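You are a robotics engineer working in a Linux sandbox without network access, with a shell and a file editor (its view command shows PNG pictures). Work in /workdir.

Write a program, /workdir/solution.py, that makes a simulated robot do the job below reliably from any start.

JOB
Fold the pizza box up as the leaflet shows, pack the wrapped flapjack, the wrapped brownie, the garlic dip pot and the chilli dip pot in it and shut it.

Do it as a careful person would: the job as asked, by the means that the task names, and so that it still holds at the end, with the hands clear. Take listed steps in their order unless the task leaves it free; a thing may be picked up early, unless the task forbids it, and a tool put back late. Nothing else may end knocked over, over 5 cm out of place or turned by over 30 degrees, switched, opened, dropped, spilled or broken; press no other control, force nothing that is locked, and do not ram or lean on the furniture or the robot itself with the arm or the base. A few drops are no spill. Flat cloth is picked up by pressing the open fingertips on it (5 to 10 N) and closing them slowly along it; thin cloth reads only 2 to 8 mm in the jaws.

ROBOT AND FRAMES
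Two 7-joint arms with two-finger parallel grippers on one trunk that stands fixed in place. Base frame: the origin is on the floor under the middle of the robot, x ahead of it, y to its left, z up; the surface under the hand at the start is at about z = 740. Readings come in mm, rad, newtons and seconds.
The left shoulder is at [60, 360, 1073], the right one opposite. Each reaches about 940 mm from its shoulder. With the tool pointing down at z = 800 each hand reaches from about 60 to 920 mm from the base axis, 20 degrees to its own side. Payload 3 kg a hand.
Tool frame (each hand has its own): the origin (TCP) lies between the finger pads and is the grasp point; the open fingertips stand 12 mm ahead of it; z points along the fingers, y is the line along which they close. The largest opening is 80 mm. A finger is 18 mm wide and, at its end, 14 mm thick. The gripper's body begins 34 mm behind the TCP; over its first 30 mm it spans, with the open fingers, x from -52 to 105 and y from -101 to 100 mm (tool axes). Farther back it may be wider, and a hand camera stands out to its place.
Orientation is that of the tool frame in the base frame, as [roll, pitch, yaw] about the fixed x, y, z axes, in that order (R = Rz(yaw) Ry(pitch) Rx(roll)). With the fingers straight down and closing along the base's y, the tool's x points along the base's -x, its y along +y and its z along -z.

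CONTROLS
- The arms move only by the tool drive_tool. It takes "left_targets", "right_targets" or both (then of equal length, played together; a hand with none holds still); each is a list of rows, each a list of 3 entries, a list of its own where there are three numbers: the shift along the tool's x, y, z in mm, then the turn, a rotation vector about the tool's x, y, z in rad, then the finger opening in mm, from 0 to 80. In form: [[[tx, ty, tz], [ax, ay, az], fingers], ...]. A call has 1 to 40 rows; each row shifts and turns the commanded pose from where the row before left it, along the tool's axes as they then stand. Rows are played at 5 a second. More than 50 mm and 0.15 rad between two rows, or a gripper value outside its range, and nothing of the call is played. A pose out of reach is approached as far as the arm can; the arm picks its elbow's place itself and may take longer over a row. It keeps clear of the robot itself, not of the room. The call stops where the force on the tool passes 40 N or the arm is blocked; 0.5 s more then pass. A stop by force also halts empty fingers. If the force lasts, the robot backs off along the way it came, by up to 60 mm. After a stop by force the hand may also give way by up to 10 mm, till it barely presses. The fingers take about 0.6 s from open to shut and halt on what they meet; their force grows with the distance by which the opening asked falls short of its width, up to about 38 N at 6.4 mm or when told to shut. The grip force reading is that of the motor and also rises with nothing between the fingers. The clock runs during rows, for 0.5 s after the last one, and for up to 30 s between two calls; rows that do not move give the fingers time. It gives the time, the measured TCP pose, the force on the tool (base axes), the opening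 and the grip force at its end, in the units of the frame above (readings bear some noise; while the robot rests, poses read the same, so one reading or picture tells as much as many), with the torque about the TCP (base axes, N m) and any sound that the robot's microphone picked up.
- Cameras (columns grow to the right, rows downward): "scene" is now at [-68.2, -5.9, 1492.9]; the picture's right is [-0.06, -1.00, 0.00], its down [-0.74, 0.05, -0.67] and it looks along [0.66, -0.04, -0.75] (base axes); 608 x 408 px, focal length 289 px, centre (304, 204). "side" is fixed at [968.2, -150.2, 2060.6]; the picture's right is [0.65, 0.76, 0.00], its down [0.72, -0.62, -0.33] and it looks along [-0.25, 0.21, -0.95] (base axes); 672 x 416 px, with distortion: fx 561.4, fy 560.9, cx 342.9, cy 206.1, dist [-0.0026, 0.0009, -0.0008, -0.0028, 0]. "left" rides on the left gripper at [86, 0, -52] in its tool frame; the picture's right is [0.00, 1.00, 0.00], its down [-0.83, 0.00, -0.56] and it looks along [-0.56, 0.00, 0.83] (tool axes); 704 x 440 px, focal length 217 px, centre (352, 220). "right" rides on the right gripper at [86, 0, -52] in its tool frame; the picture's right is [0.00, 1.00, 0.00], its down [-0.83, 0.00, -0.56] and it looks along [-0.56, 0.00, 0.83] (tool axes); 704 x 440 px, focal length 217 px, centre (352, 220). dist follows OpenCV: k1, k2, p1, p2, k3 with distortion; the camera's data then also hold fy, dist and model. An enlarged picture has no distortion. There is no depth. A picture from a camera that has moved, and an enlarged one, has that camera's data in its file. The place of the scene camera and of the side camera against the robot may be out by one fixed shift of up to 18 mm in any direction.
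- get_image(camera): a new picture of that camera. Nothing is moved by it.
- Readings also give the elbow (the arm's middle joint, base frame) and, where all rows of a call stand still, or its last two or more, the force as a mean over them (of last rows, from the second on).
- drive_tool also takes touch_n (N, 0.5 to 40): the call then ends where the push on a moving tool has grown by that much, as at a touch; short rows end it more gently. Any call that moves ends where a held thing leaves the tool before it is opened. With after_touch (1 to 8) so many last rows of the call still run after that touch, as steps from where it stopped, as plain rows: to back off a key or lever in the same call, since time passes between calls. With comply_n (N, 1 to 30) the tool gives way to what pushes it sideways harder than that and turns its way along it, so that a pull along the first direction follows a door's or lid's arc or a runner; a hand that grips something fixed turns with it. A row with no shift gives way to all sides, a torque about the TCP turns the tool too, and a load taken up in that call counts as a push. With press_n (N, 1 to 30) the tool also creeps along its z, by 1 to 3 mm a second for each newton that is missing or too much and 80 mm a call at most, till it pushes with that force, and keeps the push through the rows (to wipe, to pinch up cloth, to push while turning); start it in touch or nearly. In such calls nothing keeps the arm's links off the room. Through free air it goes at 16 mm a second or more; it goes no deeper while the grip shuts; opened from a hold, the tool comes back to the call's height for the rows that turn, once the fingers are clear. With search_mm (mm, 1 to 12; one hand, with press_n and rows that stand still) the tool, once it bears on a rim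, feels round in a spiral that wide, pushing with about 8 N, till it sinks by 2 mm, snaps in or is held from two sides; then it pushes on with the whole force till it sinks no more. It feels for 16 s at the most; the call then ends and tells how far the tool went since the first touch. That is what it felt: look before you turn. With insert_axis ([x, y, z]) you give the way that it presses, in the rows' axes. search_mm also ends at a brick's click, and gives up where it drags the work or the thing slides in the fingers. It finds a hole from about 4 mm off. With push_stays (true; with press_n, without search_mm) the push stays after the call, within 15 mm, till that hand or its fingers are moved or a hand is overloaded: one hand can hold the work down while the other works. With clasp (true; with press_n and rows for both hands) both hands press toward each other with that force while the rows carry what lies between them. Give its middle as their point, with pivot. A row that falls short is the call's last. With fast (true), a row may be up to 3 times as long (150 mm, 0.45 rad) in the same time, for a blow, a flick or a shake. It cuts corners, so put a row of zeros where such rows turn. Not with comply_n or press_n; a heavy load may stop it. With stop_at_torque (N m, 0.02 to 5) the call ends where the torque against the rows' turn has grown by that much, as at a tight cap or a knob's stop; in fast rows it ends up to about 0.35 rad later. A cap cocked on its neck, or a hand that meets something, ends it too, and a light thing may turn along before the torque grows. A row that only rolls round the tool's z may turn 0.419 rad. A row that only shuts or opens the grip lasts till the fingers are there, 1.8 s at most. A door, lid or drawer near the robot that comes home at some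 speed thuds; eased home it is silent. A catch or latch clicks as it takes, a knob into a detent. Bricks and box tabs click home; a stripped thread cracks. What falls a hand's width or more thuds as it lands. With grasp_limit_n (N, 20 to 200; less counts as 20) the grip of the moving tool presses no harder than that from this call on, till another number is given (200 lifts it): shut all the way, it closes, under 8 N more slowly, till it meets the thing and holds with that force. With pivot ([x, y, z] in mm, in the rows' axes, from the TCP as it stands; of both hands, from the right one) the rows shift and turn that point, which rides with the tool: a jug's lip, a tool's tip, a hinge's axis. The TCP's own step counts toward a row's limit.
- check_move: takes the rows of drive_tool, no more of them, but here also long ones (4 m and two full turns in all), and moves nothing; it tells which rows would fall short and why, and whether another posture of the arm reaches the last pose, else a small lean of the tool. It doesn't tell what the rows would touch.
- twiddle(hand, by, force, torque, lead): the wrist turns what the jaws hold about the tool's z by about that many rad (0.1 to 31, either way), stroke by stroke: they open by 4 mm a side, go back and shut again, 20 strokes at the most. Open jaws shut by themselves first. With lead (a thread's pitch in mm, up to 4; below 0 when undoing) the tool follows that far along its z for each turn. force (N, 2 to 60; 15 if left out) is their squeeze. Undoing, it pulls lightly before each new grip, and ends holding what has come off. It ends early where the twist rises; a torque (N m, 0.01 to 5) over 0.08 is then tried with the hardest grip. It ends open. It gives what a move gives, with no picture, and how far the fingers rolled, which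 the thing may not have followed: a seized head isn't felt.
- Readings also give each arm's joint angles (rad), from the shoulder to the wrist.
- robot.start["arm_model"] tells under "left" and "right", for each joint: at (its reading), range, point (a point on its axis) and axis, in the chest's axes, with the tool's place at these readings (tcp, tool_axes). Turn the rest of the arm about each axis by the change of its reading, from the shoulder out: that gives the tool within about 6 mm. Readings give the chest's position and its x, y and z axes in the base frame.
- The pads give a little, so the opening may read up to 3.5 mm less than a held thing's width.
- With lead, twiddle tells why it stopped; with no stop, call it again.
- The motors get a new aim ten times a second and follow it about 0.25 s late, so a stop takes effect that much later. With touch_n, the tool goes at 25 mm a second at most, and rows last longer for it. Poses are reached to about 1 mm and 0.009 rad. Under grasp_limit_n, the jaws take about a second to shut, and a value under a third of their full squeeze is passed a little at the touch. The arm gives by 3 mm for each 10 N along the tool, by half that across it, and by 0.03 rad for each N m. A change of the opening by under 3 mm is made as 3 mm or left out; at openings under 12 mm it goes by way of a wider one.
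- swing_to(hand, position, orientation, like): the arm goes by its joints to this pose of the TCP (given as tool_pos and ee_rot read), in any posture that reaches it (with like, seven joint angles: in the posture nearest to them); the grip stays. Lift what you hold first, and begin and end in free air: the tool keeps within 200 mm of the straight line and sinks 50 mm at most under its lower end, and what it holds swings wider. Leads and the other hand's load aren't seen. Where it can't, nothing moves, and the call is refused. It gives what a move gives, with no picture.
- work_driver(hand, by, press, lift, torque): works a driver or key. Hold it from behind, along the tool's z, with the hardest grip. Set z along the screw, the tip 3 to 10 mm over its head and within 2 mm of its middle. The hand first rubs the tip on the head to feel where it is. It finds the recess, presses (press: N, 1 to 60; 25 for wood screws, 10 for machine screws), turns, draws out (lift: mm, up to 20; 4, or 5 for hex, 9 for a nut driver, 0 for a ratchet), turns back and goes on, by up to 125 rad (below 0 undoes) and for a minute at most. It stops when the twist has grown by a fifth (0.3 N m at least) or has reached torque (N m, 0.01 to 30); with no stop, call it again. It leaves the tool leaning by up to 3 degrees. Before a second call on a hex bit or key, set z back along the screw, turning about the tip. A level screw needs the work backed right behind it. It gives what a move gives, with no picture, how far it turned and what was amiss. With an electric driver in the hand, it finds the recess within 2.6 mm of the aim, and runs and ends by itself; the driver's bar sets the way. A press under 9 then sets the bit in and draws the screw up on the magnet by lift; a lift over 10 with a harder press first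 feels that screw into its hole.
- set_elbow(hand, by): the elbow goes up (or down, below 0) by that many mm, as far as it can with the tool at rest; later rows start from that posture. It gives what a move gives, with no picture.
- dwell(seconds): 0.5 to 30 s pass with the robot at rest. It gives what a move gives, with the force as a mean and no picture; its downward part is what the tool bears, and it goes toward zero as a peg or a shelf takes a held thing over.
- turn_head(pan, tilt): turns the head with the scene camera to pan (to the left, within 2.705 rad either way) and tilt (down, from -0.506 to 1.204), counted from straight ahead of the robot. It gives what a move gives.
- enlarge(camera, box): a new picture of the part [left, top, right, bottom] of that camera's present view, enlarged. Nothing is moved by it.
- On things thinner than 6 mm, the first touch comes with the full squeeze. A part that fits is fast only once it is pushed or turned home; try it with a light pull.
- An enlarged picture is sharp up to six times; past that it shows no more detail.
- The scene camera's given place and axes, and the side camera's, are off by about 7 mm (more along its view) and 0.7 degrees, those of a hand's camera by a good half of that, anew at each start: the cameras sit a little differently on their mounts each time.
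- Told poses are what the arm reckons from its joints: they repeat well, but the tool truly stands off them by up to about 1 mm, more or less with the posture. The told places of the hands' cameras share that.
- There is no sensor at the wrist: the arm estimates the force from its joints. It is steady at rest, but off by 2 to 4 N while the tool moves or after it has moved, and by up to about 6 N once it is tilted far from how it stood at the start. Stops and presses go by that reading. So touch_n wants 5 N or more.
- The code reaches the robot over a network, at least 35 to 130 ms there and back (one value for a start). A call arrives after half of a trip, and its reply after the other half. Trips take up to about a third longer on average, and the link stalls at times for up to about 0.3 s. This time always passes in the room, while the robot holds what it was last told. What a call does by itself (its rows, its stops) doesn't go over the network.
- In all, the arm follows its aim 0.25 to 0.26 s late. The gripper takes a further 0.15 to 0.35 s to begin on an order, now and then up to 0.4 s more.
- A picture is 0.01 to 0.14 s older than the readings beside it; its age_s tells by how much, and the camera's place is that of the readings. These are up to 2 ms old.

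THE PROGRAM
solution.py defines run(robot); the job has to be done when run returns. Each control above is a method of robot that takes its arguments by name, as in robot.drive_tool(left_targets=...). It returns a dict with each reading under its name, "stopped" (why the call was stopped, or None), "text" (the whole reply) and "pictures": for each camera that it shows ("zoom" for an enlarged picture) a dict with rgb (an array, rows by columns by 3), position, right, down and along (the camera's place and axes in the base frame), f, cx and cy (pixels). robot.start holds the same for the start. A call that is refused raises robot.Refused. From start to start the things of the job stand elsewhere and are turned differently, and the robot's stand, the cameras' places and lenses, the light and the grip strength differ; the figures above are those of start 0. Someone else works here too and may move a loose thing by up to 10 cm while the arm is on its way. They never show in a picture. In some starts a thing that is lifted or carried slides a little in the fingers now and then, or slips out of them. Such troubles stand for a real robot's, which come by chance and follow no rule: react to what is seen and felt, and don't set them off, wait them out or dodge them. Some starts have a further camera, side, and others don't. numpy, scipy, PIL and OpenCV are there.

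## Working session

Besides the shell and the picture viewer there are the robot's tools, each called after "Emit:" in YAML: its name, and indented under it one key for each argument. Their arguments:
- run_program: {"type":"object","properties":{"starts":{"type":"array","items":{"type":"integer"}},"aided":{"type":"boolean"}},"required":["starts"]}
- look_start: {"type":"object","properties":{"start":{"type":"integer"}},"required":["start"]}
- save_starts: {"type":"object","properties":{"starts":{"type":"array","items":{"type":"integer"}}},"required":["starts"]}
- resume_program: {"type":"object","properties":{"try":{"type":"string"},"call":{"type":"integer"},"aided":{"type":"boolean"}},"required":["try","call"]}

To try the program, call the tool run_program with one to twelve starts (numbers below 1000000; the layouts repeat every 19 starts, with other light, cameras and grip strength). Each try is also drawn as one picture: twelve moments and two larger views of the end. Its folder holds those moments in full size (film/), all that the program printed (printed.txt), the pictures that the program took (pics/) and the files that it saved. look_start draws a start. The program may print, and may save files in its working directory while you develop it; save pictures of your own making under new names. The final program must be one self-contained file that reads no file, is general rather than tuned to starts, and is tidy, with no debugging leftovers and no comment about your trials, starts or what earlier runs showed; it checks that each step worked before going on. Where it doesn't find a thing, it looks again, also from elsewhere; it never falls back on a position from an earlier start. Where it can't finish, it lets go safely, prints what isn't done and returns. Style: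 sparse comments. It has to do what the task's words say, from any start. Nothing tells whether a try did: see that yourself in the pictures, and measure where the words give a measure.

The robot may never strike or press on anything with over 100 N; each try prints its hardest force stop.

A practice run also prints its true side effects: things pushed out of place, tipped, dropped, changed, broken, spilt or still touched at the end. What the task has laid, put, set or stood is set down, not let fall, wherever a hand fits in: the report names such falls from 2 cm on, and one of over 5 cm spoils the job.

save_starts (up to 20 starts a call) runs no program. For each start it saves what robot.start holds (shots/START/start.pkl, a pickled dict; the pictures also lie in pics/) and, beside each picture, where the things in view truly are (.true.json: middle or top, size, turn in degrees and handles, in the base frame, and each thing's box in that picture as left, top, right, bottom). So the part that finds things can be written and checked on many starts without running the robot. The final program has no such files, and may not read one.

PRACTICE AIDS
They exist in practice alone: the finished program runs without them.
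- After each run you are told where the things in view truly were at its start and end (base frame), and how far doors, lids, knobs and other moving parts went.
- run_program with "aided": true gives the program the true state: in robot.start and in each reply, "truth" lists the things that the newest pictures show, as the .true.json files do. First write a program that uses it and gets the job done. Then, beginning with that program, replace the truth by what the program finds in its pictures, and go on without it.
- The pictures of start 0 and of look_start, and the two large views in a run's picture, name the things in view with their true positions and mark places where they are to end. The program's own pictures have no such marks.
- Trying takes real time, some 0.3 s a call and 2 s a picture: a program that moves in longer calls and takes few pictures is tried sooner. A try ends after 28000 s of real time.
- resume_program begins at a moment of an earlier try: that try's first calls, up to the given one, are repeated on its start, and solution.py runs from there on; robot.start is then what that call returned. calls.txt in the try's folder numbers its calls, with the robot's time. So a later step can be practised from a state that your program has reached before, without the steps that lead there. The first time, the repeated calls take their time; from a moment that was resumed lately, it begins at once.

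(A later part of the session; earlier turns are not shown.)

```bash
cd /workdir; cat src/f_job*
```

```text
GRIP_HEIGHT = 6  # of the fingertips over the food's underside
CARRY_HEIGHT, SHUT_HEIGHT = 55, 49  # of the fingertips over the table
FINGERS = np.array([(x * (8.7 + .04 * k), y * (14 + .22 * k), -k) for x in (1, -1) for y in (1, -1) for k in (0, 24)])


def at_edge(hinge, side, angle, radius, lean=0, rise=0):
    """The corner of an open pad on the free edge of a side, as that swings about the hinge's y."""
    tip = radius * cos(angle), 0, radius * sin(angle) + rise
    return hinge(tip, rot_y(lean) @ down(-10 * side), 80, (-8.5, -40 * side, 12))


def within(low, high):
    return lambda *angles: low < min(angles) and max(angles) < high


class Grip(NamedTuple):
    frame: Frame
    heading: float
    shift: float  # from the middle of the food, along it
    room: float


class Job(Bench):
    def ease_side(self, side):
        """One hand holds the side down; the other lifts the rest of the blank by its far edge."""
        arms, holder, worker = self.arms, *HANDS[::side]
        far = self.angle(('side', -side))
        outward, inward = [self.box.sub(91.5 * side, -72, 90 + turn * side) for turn in (-90, 90)]

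        def holding(z):
            return outward((17, 5 * side, z), down(0, 12, 90 * side), 0)

        def arc(angle, depth, rise=0):
            return at_edge(inward, -side, angle, 183 + 39.3 * cos(far) - depth, angle / 4, rise)
        self.approach({holder: holding(11), worker: arc(0, -12, 12)})
        arms.press([holder], 18)
        depth = 6 if far > 5 else 10
        arms.go({worker: [arc(0, -6, 4), arc(0, -5, -1), arc(0, depth, -1)]}, step=5)
        if far <= 5:
            depth = arms.bear(worker, partial(arc, 1), depth, 15)
        top = 35 if far > 5 else 33
        arms.go({worker: [arc(a, depth) for a in (2, 3.5, *np.linspace(5, top, 12))]})
        arms.wait(3)
        arms.go({worker: [arc(a, depth) for a in (29, 24, 19, 15, 11, 8)] + [arc(7, 0), arc(7, -12)]}, step=15)
        arms.go({holder: [holding(16)]}, step=3)
        self.expect({('side', side): 10})

    def raise_side(self, side):
        """One hand holds the base; the other bends the side well over, so that it springs back upright."""
        arms, worker, holder = self.arms, *HANDS[::side]
        start, hinge = min(self.angle(('side', side)), 90), self.box.sub(91.5 * side, -72, 90 - 90 * side)

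        def beside(depth, above=0):
            return at_edge(hinge, side, 0, 39.3 * cos(start) - depth, 0, max(1.5, 39.3 * sin(start) - 6) + above)

        def arc(angle, depth=0):
            radius, lean, rise = [np.interp(angle, (18, 26, 34, 43, 52, 62), values) for values in (
                (39 - depth, 39 - depth, 39 - depth, 37 - depth / 2, 35, 32.3),
                (0, 2, 6, 11, 16, 20), (-5, -6, -6, -6, -6, 0))]
            return at_edge(hinge, side, angle, radius, lean, rise)
        self.approach({holder: hinge((-116, 0, 11), down(180, 18), 0), worker: beside(-12, 10)})
        arms.press([holder], 18)
        arms.go({worker: [beside(-6)]}, step=5)
        depth = arms.bear(worker, beside, 6, 12) if start < 20 else 4
        arms.go({worker: [arc(a, depth) for a in (18, 26, 34, 43, 52, *np.linspace(62, 148, 8)) if a > start + 3]})
        for top in range(152, 173, 4):
            arms.go({worker: [arc(top)] + STILL * 2})
            if arms.load(worker) > 19:
                break
        arms.wait(4)
        arms.go({worker: [arc(a) for a in np.linspace(top - 15, 65, 4)] + [at_edge(hinge, side, 46, 54, 20)]})
        self.expect({('side', side): 90, ('front ear', side): -28, ('back ear', side): -28})

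    def fold_ears(self, ear):
        arms, end = self.arms, 1 if ear == 'back ear' else -1
        worker, holder = HANDS[::end]
        starts = {side: min(-25, self.angle((ear, side))) for side in (1, -1) if self.angle((ear, side)) < 65}
        first = max(starts)

        def pushing(side, angle, gap=0):
            turn = end * side
            rotation = down(90 * turn, 10)
            along, out = vec(-sin(angle), turn * cos(angle), 0), vec(cos(angle), turn * sin(angle), 0)
            tip = (6, 0, 16) + 33 * along + (1.4 + gap - (FINGERS @ rotation.T @ out).min()) * out
            return self.box.sub(91.5 * side, 93.3 * end, 90 - 90 * side)(tip, rotation, 0)
        self.approach({holder: self.box((0, -55 * end, 10), down(-90 * end, 12), 0),
                       worker: pushing(first, starts[first], 8)})
        arms.press([holder], 12)
        for side, start in starts.items():
            if side != first:
                arms.travel({worker: pushing(side, start, 8)}, 65)
            arms.go({worker: [pushing(side, a) for a in np.linspace(start + 10, 154, 10)]})
            arms.wait(4)
            arms.go({worker: [pushing(side, a, gap) for a, gap in ((135, 0), (110, 0), (85, 3))]})
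            self.expect({(ear, side): 90})

    def tip_over(self, tip, rotation, crease, angle, **holder):
        """Pinches a wall and tips the box over a crease of its base, which bends that crease against the table."""
        def tipped(a, sink=0):
            frame = self.box.hinged(vec(0, crease, CARD / 2), rot_x(-np.sign(crease) * a))
            p, goal, _ = frame(tip, rotation)
            return p - (0, 0, sink), goal, None
        self.approach({'left': self.box(tip, rotation, 36), **holder})
        self.pinch('left', tipped(0))
        if holder:
            self.arms.press(holder, 12)
        angles = np.linspace(0, angle, int(angle / 7) + 2)
        self.arms.go({'left': [tipped(a, 1) for a in angles[1:]]})
        self.arms.wait(3)
        self.arms.go({'left': [tipped(a) for a in angles[-2::-1]] + [(None, None, 36)] + STILL})

    def ease_front(self):
        self.tip_over((92, 55, 14), down(90, 20), -96.5, 34, right=self.box((0, -113, 12), down(270, 20), 0))
        self.expect({'front': 15})

    def hold_base(self, goal):
        self.approach({'left': self.box((30, 62, 11), down(90, 18), 0), 'right': goal})
        self.arms.press(['left'], 18)

    def raise_front(self):
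        wide, start = 83.5, self.angle('front')

        def pushing(x, z):
            return self.box.sub(-20, -96.5, -90)((x, 0, z), down(0, 7), 0, (-8.7, 0, 12))

        def arc(angle, gap=-4):
            return pushing(wide * cos(angle) + gap, max(6, wide * sin(angle) - 16))
        self.hold_base(pushing(wide * cos(start) + 12, 14 + wide * sin(start) / 2))
        self.arms.go({'right': [arc(start, 8), *map(arc, np.linspace(start, 75, 9)), pushing(0, 68)]}, step=8)
        self.arms.wait(2)
        self.arms.go({'right': [pushing(38, 65), pushing(68, 65), pushing(74, 100)]}, step=15)
        self.expect({'front': 46})

    def on_front(self, out, z, opening, lean=0, finger=1):
        """The tip of a pad (1 the inner, -1 the outer, 0 midway) in line with one of the front wall's tabs."""
        return self.box.sub(-49, -96.5, -90)((out, 0, z), down(-90, lean, 0), opening, (0, finger * opening / 2, 12))

    def roll_front(self):
        """The back of one finger stands the wall up and tips it over; the jaws then close on it."""
        arms, pad, start, curled = self.arms, self.on_front, self.angle('front'), self.angle('inner') > 20

        def edge(angle, gap=0):
            return pad(83.5 * cos(angle) + 14 + gap, 83.5 * sin(angle) - 11, 50)

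        def back(angle, gap=0):
            return pad(39 * cos(angle) + 1.4 + gap, 39 * sin(angle) - 6, 80, 18, -1)

        def curling(angle):
            out, lean = -6.8 - 32.5 * cos(angle) - 1.4 * sin(angle), np.interp(angle, (0, 65), (12, 0))
            z = 40.5 - 32.5 * sin(angle) + 1.4 * cos(angle) - np.interp(angle, (55, 75), (3, 0))
            return pad(out, z, (2.5 - out + 3 * (angle < 20)) / cos(lean), lean)
        self.hold_base(back(start, 12) if curled else edge(start, 12))
        if curled:
            arms.go({'right': [*map(back, np.linspace(start, 92, 4)), pad(1, 34, 46, 18, -1)] + STILL}, step=7)
        else:
            arms.go({'right': [*map(edge, np.linspace(start, 68, 3)), pad(30, 77, 50), pad(15, 81, 50)]}, step=10)
            way = [pad(14 - 41 * sin(a) + 1.4 * cos(a), 40.5 + 41 * cos(a) + 1.4 * sin(a), 50, a / 6)
                   for a in (10, 20, 30, 40, 48, 55)]
            arms.go({'right': way + [pad(-31, 55, 50, 12), pad(-39.5, 40, 50, 12)]}, step=7)
        self.expect({'front': 52, 'top': 55, 'inner': 45})
        for angle in (15, 30, 45, 55, 65, 75):
            arms.go({'right': [curling(angle)]}, step=6)
            if arms.load('right') > 28:
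                raise Trouble('the wall jams')
            if angle == 30:
                arms.go({'left': arms.up('left', 60) + [self.box((30, 220, 100), down(90, 18))]})
        self.latch_tabs()

    def latch_tabs(self):
        """Pinches the double wall and rocks it: outward frees tabs that jam on the base, inward clicks them home."""
        arms = self.arms

        def astride(lean, opening=0, z=11):
            return self.on_front(-3.4 + lean / 14, z, opening, lean, 0)
        arms.clicks = 0
        arms.go({'right': [astride(0)] + STILL * 6})
        for lean in (-4, -8, -12, 12, 0, -6, -12, -16, 16, 0, -8, -14, -20):
            arms.go({'right': [astride(lean)] + STILL * 2})
            if arms.clicks > 1:
                self.expect({'front': 89.5, 'top': 80, 'inner': 99})
                break
        opening = 30 if arms.clicks > 1 else 70
        arms.go({'right': [astride(0, opening)] + STILL * 2 + [astride(0, opening, 55)]})

    def raise_back(self):
        self.tip_over((0, -93.1, 16), down(180), 96.5, 90)
        self.expect({'back': 32})

    def on_lid(self, x, y, opening, **angles):
        """The left hand in line with the lid's flap, with these angles at the creases."""
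        return self.box.bent(angles).panels['flap']((x, y, CARD / 2), rot_x(-90) @ down(180), opening)

    def fold_wing(self, side):
        """The left hand holds the lid up; a finger of the right one pushes the wing over and flat."""
        arms, rest = self.arms, self.angle('back')
        held = next((a for a in (36, 40, 44) if spare_reach(*at_wing(a), self.box.place[None]) > 20), 48)

        def holding(y, opening, back=rest):
            return self.on_lid(50 * side, y, opening, back=back, flap=0)

        def pad(x, z):
            lid = self.box.bent({'back': held}).panels['lid']
            return lid((side * (86.5 + x), 270, CARD / 2 + z), down(-90, 15, 90 - 90 * side), 80, (0, -40 * side, 12))

        def edge(a, push):
            return pad(31.5 * cos(a) - 2.1 - push * cos(15), 31.5 * sin(a) - 7.7 + push * sin(15))

        def face(a, radius=25):
            return pad(radius * cos(a) + 1.4 * sin(a), radius * sin(a) - 1.4 * cos(a))
        self.approach({'left': holding(385, 50), 'right': pad(50, 70)})
        arms.go({'left': [holding(305, 50)]})
        self.pinch('left', holding(305, 0))
        arms.go({'left': [holding(305, 0, a) for a in np.linspace(rest, held, 5)[1:]]})
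        arms.go({'right': [edge(0, -8)]})
        arms.go({'right': [edge(0, 0), edge(0, 3)] + STILL}, step=4)
        arms.go({'right': [edge(a, 3) for a in (4, 8, 16, 24, 24, 34, 46, 58, 70, 70)]
                 + [face(a) for a in (90, 105, 120, 135, 150, 160)]})
        for z in (4, -1, -4, -7, -10):
            arms.go({'right': [pad(-24, z)] + STILL})
            if arms.load('right') > 14:
                break
        arms.wait(1)
        arms.go({'right': [face(160), face(135), face(110), face(85, 27), pad(15, 45), pad(15, 80)]})
        arms.go({'left': [holding(305, 0, a) for a in np.linspace(held, rest, 5)[1:]]
                 + [(None, None, 50)] + STILL + [holding(385, 50)]})
        self.expect({('wing', side): 98})

    def fold_flap(self):
        """Bends it part of the way only: it has to spring against the front wall to keep the lid shut."""
        arms, start = self.arms, self.angle('flap')
        self.approach({'left': self.on_lid(0, 385, 40)})
        arms.go({'left': [self.on_lid(0, 330.3, 40)]})
        self.pinch('left', self.on_lid(0, 330.3, 0))
        arms.go({'left': [self.on_lid(0, 330.3, 0, flap=a) for a in np.linspace(start, 112, 15)[1:]]})
        arms.wait(4)
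        arms.go({'left': [self.on_lid(0, 330.3, 0, flap=a) for a in np.linspace(112, 66, 7)[1:]]
                 + [(None, None, 24)] + STILL + [self.on_lid(0, 380, 24, flap=66)]})
        self.expect({'flap': 64})

    def grip(self, name):
        """Bars are taken across, pots from any side, so that the fingers keep clear of other food and the walls."""
        item, (length, width) = self.food[name], FOOD[name].size
        fingers = [(x, side * (width / 2 + y), 0) for x in (-10, 0, 10) for y in (7, 16, 26) for side in (1, -1)]

        def option(heading, shift):
            frame = Frame(item.origin, rot_z(heading - 180)).sub(shift, 0)
            tips = frame.point(fingers)
            gaps = [-FOOD[key].depth(FOOD[key].size, *other.local(tips).T[:2]).max()
                    for key, other in self.food.items() if key != name]
            walls = np.abs(np.abs(self.box.local(tips)[:, :2]).max(1) - 91).min() - 4
            return Grip(frame, heading, shift, min(10, walls, *gaps))
        if FOOD[name].round:
            options = [option(heading, 0) for heading in range(170, 351, 5)]
        else:
            options = [option(260 + wrap(item.yaw - 260, 180), shift) for shift in np.linspace(-.3, .3, 13) * length]
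        return max(options, key=lambda grip: grip.room - abs(grip.heading - 250) / 30 - abs(grip.shift) / 5)

    def spot(self, name):
        x, y, yaw = FOOD[name].spot
        return Frame(self.box.point((x, y, CARD)), self.box.axes @ rot_z(yaw))

    def in_place(self, name):
        """While more is to come it has to keep to its spot; after that, only clear of the wings and the flap."""
        item, food, spot = self.food[name], FOOD[name], self.spot(name)
        if self.outside():
            return max(norm(item.origin - spot.origin), np.ptp(food.size) * abs(sin(item.yaw - spot.yaw))) < 8
        rim = self.box.point(np.pad(patch((-77, 77, -79, 94)), ((0, 0), (0, 1))))
        return food.depth(food.size, *item.local(rim).T[:2]).max() < 0

    def track(self, name):
        """Brings the right hand over it and makes sure of its place."""
        for _ in range(4):
            item = self.see_food(name, self.food[name], self.grip(name).heading)
            steady = item is not None and norm((item.origin - self.food[name].origin)[:2]) < 12
            self.food[name] = item or self.find_food(name)
            if steady:
                return
        raise Trouble('it is not where it was')

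    def pick_up(self, place, width):
        arms = self.arms

        def above(z):
            return place((0, 0, z), down(180), width + 14)
        arms.go({'right': [above(70), above(50)] + STILL}, step=15)
        arms.go({'right': [above(GRIP_HEIGHT)] + STILL}, step=15, touch_n=10)
        arms.go({'right': [(None, None, 0)] + STILL * 2}, grasp_limit_n=20)
        if not width - 12 < arms.opening('right') < width + 5:
            raise Trouble('it is not in the jaws')

    def set_down(self, place):
        """Lowers the food until something bears it, and lets go."""
        arms = self.arms

        def at(z):
            return place((0, 0, GRIP_HEIGHT + z), down(180))
        arms.travel({'right': at(0)}, CARRY_HEIGHT, land=False)
        arms.go({'right': [at(13)] + STILL * 2}, step=15)
        free = arms.force('right')[2]
        for z in (8, 4, 0):
            arms.go({'right': [at(z)] + STILL * 2})
            if arms.force('right')[2] - free > 6:
                break
        arms.go({'right': [(None, None, arms.opening('right') + 9)] + STILL * 2})
        arms.go({'right': [at(40), at(80)]}, step=25, grasp_limit_n=200)

    def stow(self, name):
        arms = self.arms
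        self.track(name)
        grip = self.grip(name)
        goal = self.spot(name).sub(grip.shift, 0)
        self.pick_up(grip.frame, FOOD[name].size[1])
        try:
            arms.go({'right': arms.up('right', CARRY_HEIGHT)}, step=15)
            arms.travel({'right': goal((0, 0, 0), down(180))}, CARRY_HEIGHT, land=False)
            self.glance(HANDS)
            self.set_down(goal)
        except Trouble:
            arms.wait(1.5)
            if arms.grip['right'] == 0 and arms.opening('right') > 30:
                self.set_down(grip.frame)
            raise
        self.food[name] = self.spot(name)
        self.track(name)
        if not self.in_place(name):
            raise Trouble('it does not lie in its place')

    def outside(self):
        return [name for name, item in self.food.items() if not self.in_box(item)]

    def pack(self, name):
        """Packs it, but first what leaves the fingers no room beside it."""
        for key in [key for key in self.outside() if key != name] + [name]:
            self.track(key)
        while not self.in_place(name):
            self.stow(max([name, *self.outside()], key=lambda key: min(3, self.grip(key).room)))

    def count_food(self):
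        for name in FOOD:
            self.pack(name)

    def lid_pose(self, back, lid, y, lean, opening=0, shift=0):
        """The left hand's forward finger on the outside of the lid, with these angles at the creases."""
        box, outer = self.box, 14 * (90 - lid > lean)
        spot = box.local(box.bent({'back': back, 'lid': lid}).panels['lid'].point((0, y + outer * (opening > 0), 0)))
        return box(spot + (0, shift, 0), down(180, lean, 90), opening, (0, -opening / 2 - outer, 12))

    def tucking(self, y, z=50):
        return self.box((0, y, z), down(270, np.interp(y, (-82, -60), (20, 27))), 0, (-8.7, 0, 12))

    def lower_lid(self):
        """The left hand brings the lid down while the right one first holds the box, then tucks the flap in."""
        arms, tucking, back, lid = self.arms, self.tucking, self.angle('back'), self.angle('lid')
        near, far = 205.6, 135.6 + 90 / sin(max(lid, 32))

        def wall(opening):
            return self.box((-91.5, -58, 24), down(270, 18), opening)

        def behind(back, lid, lean, y=far):
            return self.lid_pose(back, lid, y, lean)

        def astride(lid, lean=26, shift=3):
            return self.lid_pose(90, lid, near, lean, 80, shift)

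        def bring(angle, tries):
            """The arm gives, so it is aimed further until its reading shows the lid at this angle."""
            aim, finger = angle, (0, -40, 12)
            for _ in range(tries):
                arms.go({'left': [astride(aim)] + STILL * 2}, step=5)
                lag = (Frame(*arms.pose('left')).point(finger) - Frame(*astride(angle)[:2]).point(finger))[2] / 1.2
                if lag < .8:
                    return True
                aim += min(lag, 3)
        self.approach({'left': self.lid_pose(back + 3, lid, 400, 30), 'right': wall(20)})
        self.pinch('right', wall(0))
        arms.go({'left': [behind(back - 8, lid, 53, 350), behind(back - 8, lid, 53)]})
        arms.go({'left': [behind(a, lid, np.interp(a, (40, 90), (53, 45))) for a in np.linspace(back, 90, 9)]
                 + [behind(90, a, 45) for a in np.linspace(lid, max(lid, 32), 5)[1:]]})
        lid = max(lid, 32) + 3
        arms.go({'left': [behind(90, lid - 2, 42, .84 * far + .16 * near), behind(90, lid - 1, 38, (far + near) / 2),
                          self.lid_pose(90, lid, near, 34, 40), astride(lid, 32, 0)] + STILL}, step=20)
        arms.go({'right': [wall(20)] + STILL})
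        arms.go({'right': [self.box((-91.5, -72, 70), down(270, 20)), self.box((-60, -190, 80), down(270, 20), 0),
                           tucking(-160, 60)]})
        arms.go({'left': [astride(a, np.interp(a, (35, 60), (32, 26)), np.interp(a, (35, 70), (0, 3)))
                          for a in np.linspace(lid, 75, 8)[1:]]})
        if not bring(78.5, 3):
            raise Trouble('the lid does not come down')
        arms.go({'right': [tucking(-115)]})
        arms.go({'right': [tucking(-82)]}, step=5)
        if not bring(83, 5):
            arms.go({'left': [astride(65)]}, step=5)
            raise Trouble('the flap does not go in')
        arms.go({'right': [tucking(-100), tucking(-120, 75)]}, step=12)
        arms.go({'right': [tucking(-60, 84), tucking(-60, 66)]})
        arms.go({'right': [tucking(-60, SHUT_HEIGHT)]}, step=4)
        arms.go({'left': [astride(65, shift=12), self.box((0, 120, 130), down(180, 25, 90))]})

    def shut_lid(self):
        if self.angle('back') + self.angle('lid') < 165:
            self.lower_lid()
        else:
            self.approach({'right': self.tucking(-60, 85)})
            self.arms.go({'right': [self.tucking(-60, SHUT_HEIGHT)]}, step=4)
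        self.arms.wait(3)
        self.arms.go({'right': [self.tucking(-60, 60)]}, step=4)
        self.expect({'back': 87, 'lid': 93, 'flap': 86})

    def steps(self):
        """Each step: its name, the room it needs, its action, the creases it bends and a test of their angles."""
        both = ('first', 1), ('second', -1)
        return [
            *[(f'{name} side eased', FOR_SIDES, partial(self.ease_side, side), [('side', side)], within(6, 105))
              for name, side in both],
            *[(f'{name} side up', FOR_SIDES, partial(self.raise_side, side), [('side', side)], within(78, 105))
              for name, side in both],
            *[(f'{ear}s in', FOR_WALLS, partial(self.fold_ears, ear), [(ear, 1), (ear, -1)], within(65, 180))
              for ear in ('back ear', 'front ear')],
            ('front wall eased', FOR_WALLS, self.ease_front, ['front'], within(5, 100)),
            ('front wall up', FOR_WALLS, self.raise_front, ['front'], within(33, 100)),
            ('front wall rolled over', FOR_WALLS, self.roll_front, ['front'], within(80, 100)),
            ('back wall up', FOR_LID, self.raise_back, ['back'], within(24, 100)),
            *[(f'{name} wing in', FOR_LID, partial(self.fold_wing, side), [('wing', side)], within(75, 125))
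              for name, side in both],
            ('flap in', FOR_LID, self.fold_flap, ['flap'], within(45, 100)),
            *[(f'{name} packed', FOR_LID, partial(self.pack, name)) for name in FOOD],
            ('food counted', FOR_LID, self.count_food),
            ('lid shut', FOR_LID, self.shut_lid, ['back', 'lid'], lambda back, lid: back > 78 and back + lid > 173),
        ]

    def carry_out(self, name, needs, action, creases=(), test=None):
        """Tries the step until the cameras show that it has worked. Steps without creases check themselves."""
        for _ in range(4):
            try:
                self.settle(needs)
                action()
                if not creases:
                    return True
            except Trouble as trouble:
                print(f'{name}: {trouble}')
                self.let_go()
            self.survey(*creases)
            if creases and test(*map(self.angle, creases)):
                return True
        return False

    def clear_blank(self):
        cover, home = covered(self.calibrate(), self.box), self.box.origin
        for _ in range(5):
            try:
                if len(cover) < 8 or not self.uncover(cover, home):
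                    return
            except Trouble as trouble:
                print(f'clearing the blank: {trouble}')
                self.let_go()
            cover = covered(self.calibrate(), self.box)
        raise Trouble('something lies on the blank')

    def start(self):
        self.clear_blank()
        for name in FOOD:
            self.find_food(name)
        self.survey()


def run(robot):
    job = Job(robot)
    steps = job.steps()
    try:
        job.start()
        while steps and job.carry_out(*steps[0]):
            del steps[0]
    except Lost as thing:
        print(f'Cannot find {thing}.')
    except (Trouble, robot.Refused) as trouble:
        print(f'Stopped: {trouble}')
    if steps:
        job.let_go()
        print('Not done: ' + ', '.join(step[0] for step in steps))
    else:
        print('The box is folded, packed and shut.')
```

```bash
cd /workdir; cat src/a_base.py; cat src/b_model.py
```

```text
"""Folds the pizza box as the leaflet shows, packs the four sides and shuts it.

Lengths are in mm, angles in degrees. The box frame has its origin under the middle of the
base, x across the box, y toward the lid and z up.
"""
import re
from contextlib import suppress
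from functools import partial
from itertools import zip_longest
from typing import NamedTuple

import cv2
import numpy as np
from numpy.linalg import norm
from scipy.spatial.transform import Rotation

TABLE = 740.0
HANDS = ('left', 'right')
HEADING = {'left': 115, 'right': 245}  # where the hand camera stands with the wrist mid-range
TIP = (0, 0, 12)
STILL = [(None, None, None)]


class Trouble(Exception):
    """A step did not go as planned."""


class Lost(Exception):
    """A thing cannot be found."""


def vec(*values):
    return np.array(values, float)


def sin(a):
    return np.sin(np.radians(a))


def cos(a):
    return np.cos(np.radians(a))


def wrap(a, span=360):
    return (a + span / 2) % span - span / 2


def rot_x(a):
    return np.array([[1, 0, 0], [0, cos(a), -sin(a)], [0, sin(a), cos(a)]])


def rot_y(a):
    return np.array([[cos(a), 0, sin(a)], [0, 1, 0], [-sin(a), 0, cos(a)]])


def rot_z(a):
    return np.array([[cos(a), -sin(a), 0], [sin(a), cos(a), 0], [0, 0, 1]])


def turned(rotvec):
    return Rotation.from_rotvec(rotvec).as_matrix()


def turn_between(start, end):
    return Rotation.from_matrix(start.T @ end).as_rotvec()


def down(head, lean=0, toward=None):
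    """Fingers down, camera on the side `head`, wrist leaning to the side `toward`."""
    toward = head if toward is None else toward
    return rot_z(toward) @ rot_y(lean) @ rot_z(head - toward) @ np.diag([1., -1, -1])


class Frame:
    def __init__(self, origin, axes):
        self.origin, self.axes = np.asarray(origin, float), axes
        self.yaw = np.degrees(np.arctan2(axes[1, 0], axes[0, 0]))

    @staticmethod
    def flat(x, y, yaw, z=TABLE):
        return Frame((x, y, z), rot_z(yaw))

    @property
    def place(self):
        return vec(*self.origin[:2], self.yaw)

    def point(self, p):
        return self.origin + np.asarray(p, float) @ self.axes.T

    def local(self, p):
        return (np.asarray(p, float) - self.origin) @ self.axes

    def sub(self, x, y, yaw=0):
        return Frame(self.point((x, y, 0)), self.axes @ rot_z(yaw))

    def hinged(self, pivot, rotation):
        """This frame after a turn about one of its points."""
        return Frame(self.point(pivot - rotation @ pivot), self.axes @ rotation)

    def __call__(self, p, rotation, opening=None, at=TIP):
        """The waypoint that puts the tool's point `at` on the point p of this frame."""
        rotation = self.axes @ rotation
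        return self.point(p) - rotation @ np.asarray(at, float), rotation, opening


ROOM = Frame.flat(0, 0, 0)


class Arms:
    """Drives the hands through waypoints (position, rotation, opening); None keeps a value."""

    def __init__(self, robot):
        self.robot, self.reading, self.clicks = robot, robot.start, 0
        self.aim = {h: self.pose(h) for h in HANDS}
        self.grip = {h: float(np.clip(self.opening(h), 0, 80)) for h in HANDS}

    def pose(self, hand):
        rotation = Rotation.from_euler('xyz', self.reading[hand + '_ee_rot']).as_matrix()
        return vec(*self.reading[hand + '_tool_pos']), rotation

    def tip(self, hand):
        position, rotation = self.pose(hand)
        return position + rotation @ TIP

    def force(self, hand):
        return vec(*self.reading.get(hand + '_mean force', self.reading[hand + '_ft_force']))

    def load(self, hand):
        return norm(self.force(hand))

    def opening(self, hand):
        return self.reading[hand + '_opening']

    def wait(self, seconds):
        self.reading = self.robot.dwell(seconds=seconds)

    def spread(self, ways, step):
        """One waypoint for each row; the hands reach their n-th waypoints together."""
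        rows = {hand: [(*self.aim[hand], self.grip[hand])] for hand in ways}
        for stage in zip_longest(*ways.values(), fillvalue=STILL[0]):
            legs = {}
            for hand, goal in zip(ways, stage):
                p, rotation, _ = last = rows[hand][-1]
                q, end, grip = [old if new is None else new for old, new in zip(last, goal)]
                legs[hand] = p, rotation, q - p, turn_between(rotation, end), float(np.clip(grip, 0, 80))
            n = 1 + int(max(max(norm(leg[2]) / step, norm(leg[3]) / .145) for leg in legs.values()) - 1e-6)
            for hand, (p, rotation, shift, turn, grip) in legs.items():
                rows[hand] += [(p + shift * k, rotation @ turned(turn * k), grip) for k in np.arange(1, n + 1) / n]
        return {hand: way[1:] for hand, way in rows.items()}

    def go(self, ways, step=45, **options):
        """Plays the ways together. Raises Trouble where a hand is stopped or falls short."""
        rows, targets = self.spread(ways, step), {}
        for hand, way in rows.items():
            targets[hand + '_targets'] = [
                [((q - p) @ rotation).tolist(), turn_between(rotation, end).tolist(), grip]
                for (p, rotation, *_), (q, end, grip) in zip([self.aim[hand], *way], way[:40])]
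        self.reading = self.robot.drive_tool(**targets, **options)
        text, stopped = self.reading['text'], self.reading['stopped'] or ''
        self.clicks += sum(line.count('click') for line in text.split('\n') if line.startswith('heard'))
        played = min(40, len(way))
        for hand, way in rows.items():
            *self.aim[hand], self.grip[hand] = way[played - 1]
        short = re.search(r'out of reach.*?row (\d+).*short by ([\d.]+) mm and ([\d.]+) rad', text)
        if stopped or short:
            idle = {hand: [(*self.aim[hand], None)] * len(way) for hand in HANDS if hand not in ways}
            self.aim.update({hand: self.pose(hand) for hand in (HANDS if stopped else ways)})
            if 'left the tool' in stopped and self.grip['left' if 'left hand' in stopped else 'right']:
                played = min(played, int(re.search(r'row (\d+)', stopped)[1])) - 1
                rows.update(idle)
            elif not stopped and float(short[2]) < 3 and float(short[3]) < .1:
                played = int(short[1])
            else:
                raise Trouble(stopped or 'a pose is out of reach')
        if played < len(way):
            self.go({hand: way[played:] for hand, way in rows.items()}, step, **options)

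    def up(self, hand, height):
        p, rotation = self.aim[hand]
        rise = max(0, TABLE + height - (p + rotation @ TIP)[2])
        return [(p + (0, 0, rise * k), rotation, None) for k in (.4, 1)]

    def travel(self, goals, height, land=True):
        """Lifts the hands, takes them across, turning each wrist the way it can go, and lowers them."""
        ways = {}
        for hand, (goal, end, opening) in goals.items():
            way = self.up(hand, height)
            p, rotation, _ = way[-1]
            over = goal + (0, 0, max(0, TABLE + height - (goal + end @ TIP)[2]))
            a, b = [HEADING[hand] + wrap(np.degrees(np.arctan2(r[0, 1], -r[1, 1])) - HEADING[hand])
                    for r in (rotation, end)]
            half = rotation @ turned(turn_between(rotation, end) / 2) if abs(a - b) < 120 else down((a + b) / 2)
            ways[hand] = way + [((p + over) / 2, half, opening), (over, end, opening)]
            ways[hand] += [(goal + (over - goal) * k, end, opening) for k in (.2, .06, 0)] * land
        self.go(ways)
        for hand in () if land else goals:
            (p, rotation), (q, end) = self.aim[hand], self.pose(hand)
            if norm(p - q) > 3 or norm(turn_between(rotation, end)) > .03:
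                self.aim[hand] = q, end

    def untwist(self, hand):
        """Brings the elbow back on top if the arm has wound itself up."""
        joints, (p, rotation) = self.reading[hand + '_joint angles'], self.aim[hand]
        twist = max(abs(joints[0] - joints[2]) / 2, abs(joints[4]))
        if twist > .8 or abs(joints[1] * joints[2]) > .25 or joints[5] < 0:
            with suppress(self.robot.Refused):
                self.reading = self.robot.swing_to(
                    hand=hand, position=p.tolist(), orientation=Rotation.from_matrix(rotation).as_euler('xyz').tolist(),
                    like=[0, 0, 0, 2.2, 0, .9, joints[6]])
                self.aim[hand] = self.pose(hand)

    def press(self, hands, newtons):
        """Lowers hands that hover just over the card until each pushes with that force."""
        def lowered(hand, by):
            return self.aim[hand][0] - (0, 0, by), self.aim[hand][1], None
        free = {h: self.force(h)[2] for h in hands}
        self.go({h: [lowered(h, by) for by in np.linspace(3, 5 + newtons / 3, 3 + int(newtons / 5))] + STILL * 2
                 for h in hands}, step=5)
        for _ in range(6):
            lack = {h: newtons + free[h] - self.force(h)[2] for h in hands}
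            if max(map(abs, lack.values())) < 3.5:
                return
            self.go({h: [lowered(h, np.clip(lack[h] / 2.6, -4, 4))] + STILL * 2 for h in hands})
        raise Trouble('no firm touch')

    def bear(self, hand, pose, depth, newtons):
        """Goes to pose(depth), and deeper, until the hand pushes sideways with that force; returns the depth."""
        for _ in range(4):
            self.go({hand: [pose(depth)] + STILL * 2}, step=5)
            lack = newtons - norm(self.force(hand)[:2])
            if lack < 2:
                return depth
            depth += min(3.5, lack / 1.2)
        raise Trouble('no hold on the edge')


def mirrored(x, y):
    """A symmetrical outline from its right half."""
    return list(zip(x, y)) + [(-a, b) for a, b in zip(x, y)][::-1]


def prism(outline, low, high):
    return np.array([(x, y, z) for z in (low, high) for x, y in outline], float)


def block(xs, ys, zs):
    return prism([(x, y) for x in xs for y in ys], *zs)


def border(outline, gap):
    """Points along a convex outline, each with the direction that leads out of it."""
    corners, found = vec(*outline), []
    for a, b in zip(corners, np.roll(corners, -1, 0)):
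        length = norm(b - a)
        out = vec(b[1] - a[1], a[0] - b[0]) / length
        out *= np.sign(out @ (a - corners.mean(0)))
        count = int(length / gap)
        found += [(*(a + (b - a) * (i + .5) / count), *out) for i in range(count)]
    return np.array(found)


# name: parent, a point of the crease, the heading from the crease onto the panel, the flat outline
PANELS = {
    'base': (None, None, None, mirrored((91.5, 91.5), (-96.5, 96.5))),
    'front': ('base', (0, -96.5), -90, mirrored((93, 93), (-135.6, -96.5))),
    'top': ('front', (0, -135.6), -90, mirrored((90, 90), (-142.4, -135.6))),
    'inner': ('top', (0, -142.4), -90, mirrored((86.5, 89.5), (-180, -142.4))),
    'back': ('base', (0, 96.5), 90, mirrored((92, 92), (96.5, 135.6))),
    'lid': ('back', (0, 135.6), 90, mirrored((88, 88), (135.6, 318.3))),
    'flap': ('lid', (0, 318.3), 90, mirrored((82.7, 71.3), (318.3, 349))),
}
for _side, _heading in ((1, 0), (-1, 180)):
    for _name, _parent, _crease, _toward, _outline in (
            ('side', 'base', (91.5, 0), _heading, ((91.5, -93.3), (130.8, -93.3), (130.8, 93.3), (91.5, 93.3))),
            ('front ear', ('side', _side), (0, -93.3), -90,
             ((94, -93.3), (128.7, -93.3), (128.7, -125), (119, -143.5), (94, -143.5))),
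            ('back ear', ('side', _side), (0, 93.3), 90,
             ((94, 93.3), (128.7, 93.3), (128.7, 121), (119, 139.5), (94, 139.5))),
            ('wing', 'lid', (86.5, 0), _heading,
             ((86.5, 140), (99, 146), (110, 158), (118.5, 175), (118.5, 300), (86.5, 312)))):
        PANELS[_name, _side] = (_parent, (_side * _crease[0], _crease[1]), _toward,
                                [(_side * x, y) for x, y in _outline])
CARD = 2.8
SLABS = {name: prism(panel[3], 0, CARD) for name, panel in PANELS.items()}
BORDERS = {name: border(panel[3], 5) for name, panel in PANELS.items()}


class Box(Frame):
    """The place of the box and the angle of each of its creases."""

    def __init__(self, place, fold):
        super().__init__((*place[:2], TABLE), rot_z(place[2]))
        self.fold, self.panels = fold, {}
        for name, (parent, crease, heading, _) in PANELS.items():
            self.panels[name] = self if parent is None else self.panels[parent].hinged(
                vec(*crease, CARD / 2), rot_z(heading) @ rot_y(-fold.get(name, 0)) @ rot_z(-heading))

    def at(self, place):
        return Box(place, self.fold)

    def bent(self, angles):
        return Box(self.place, {**self.fold, **angles})

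    def solids(self):
        return [frame.point(SLABS[name]) for name, frame in self.panels.items()]
```

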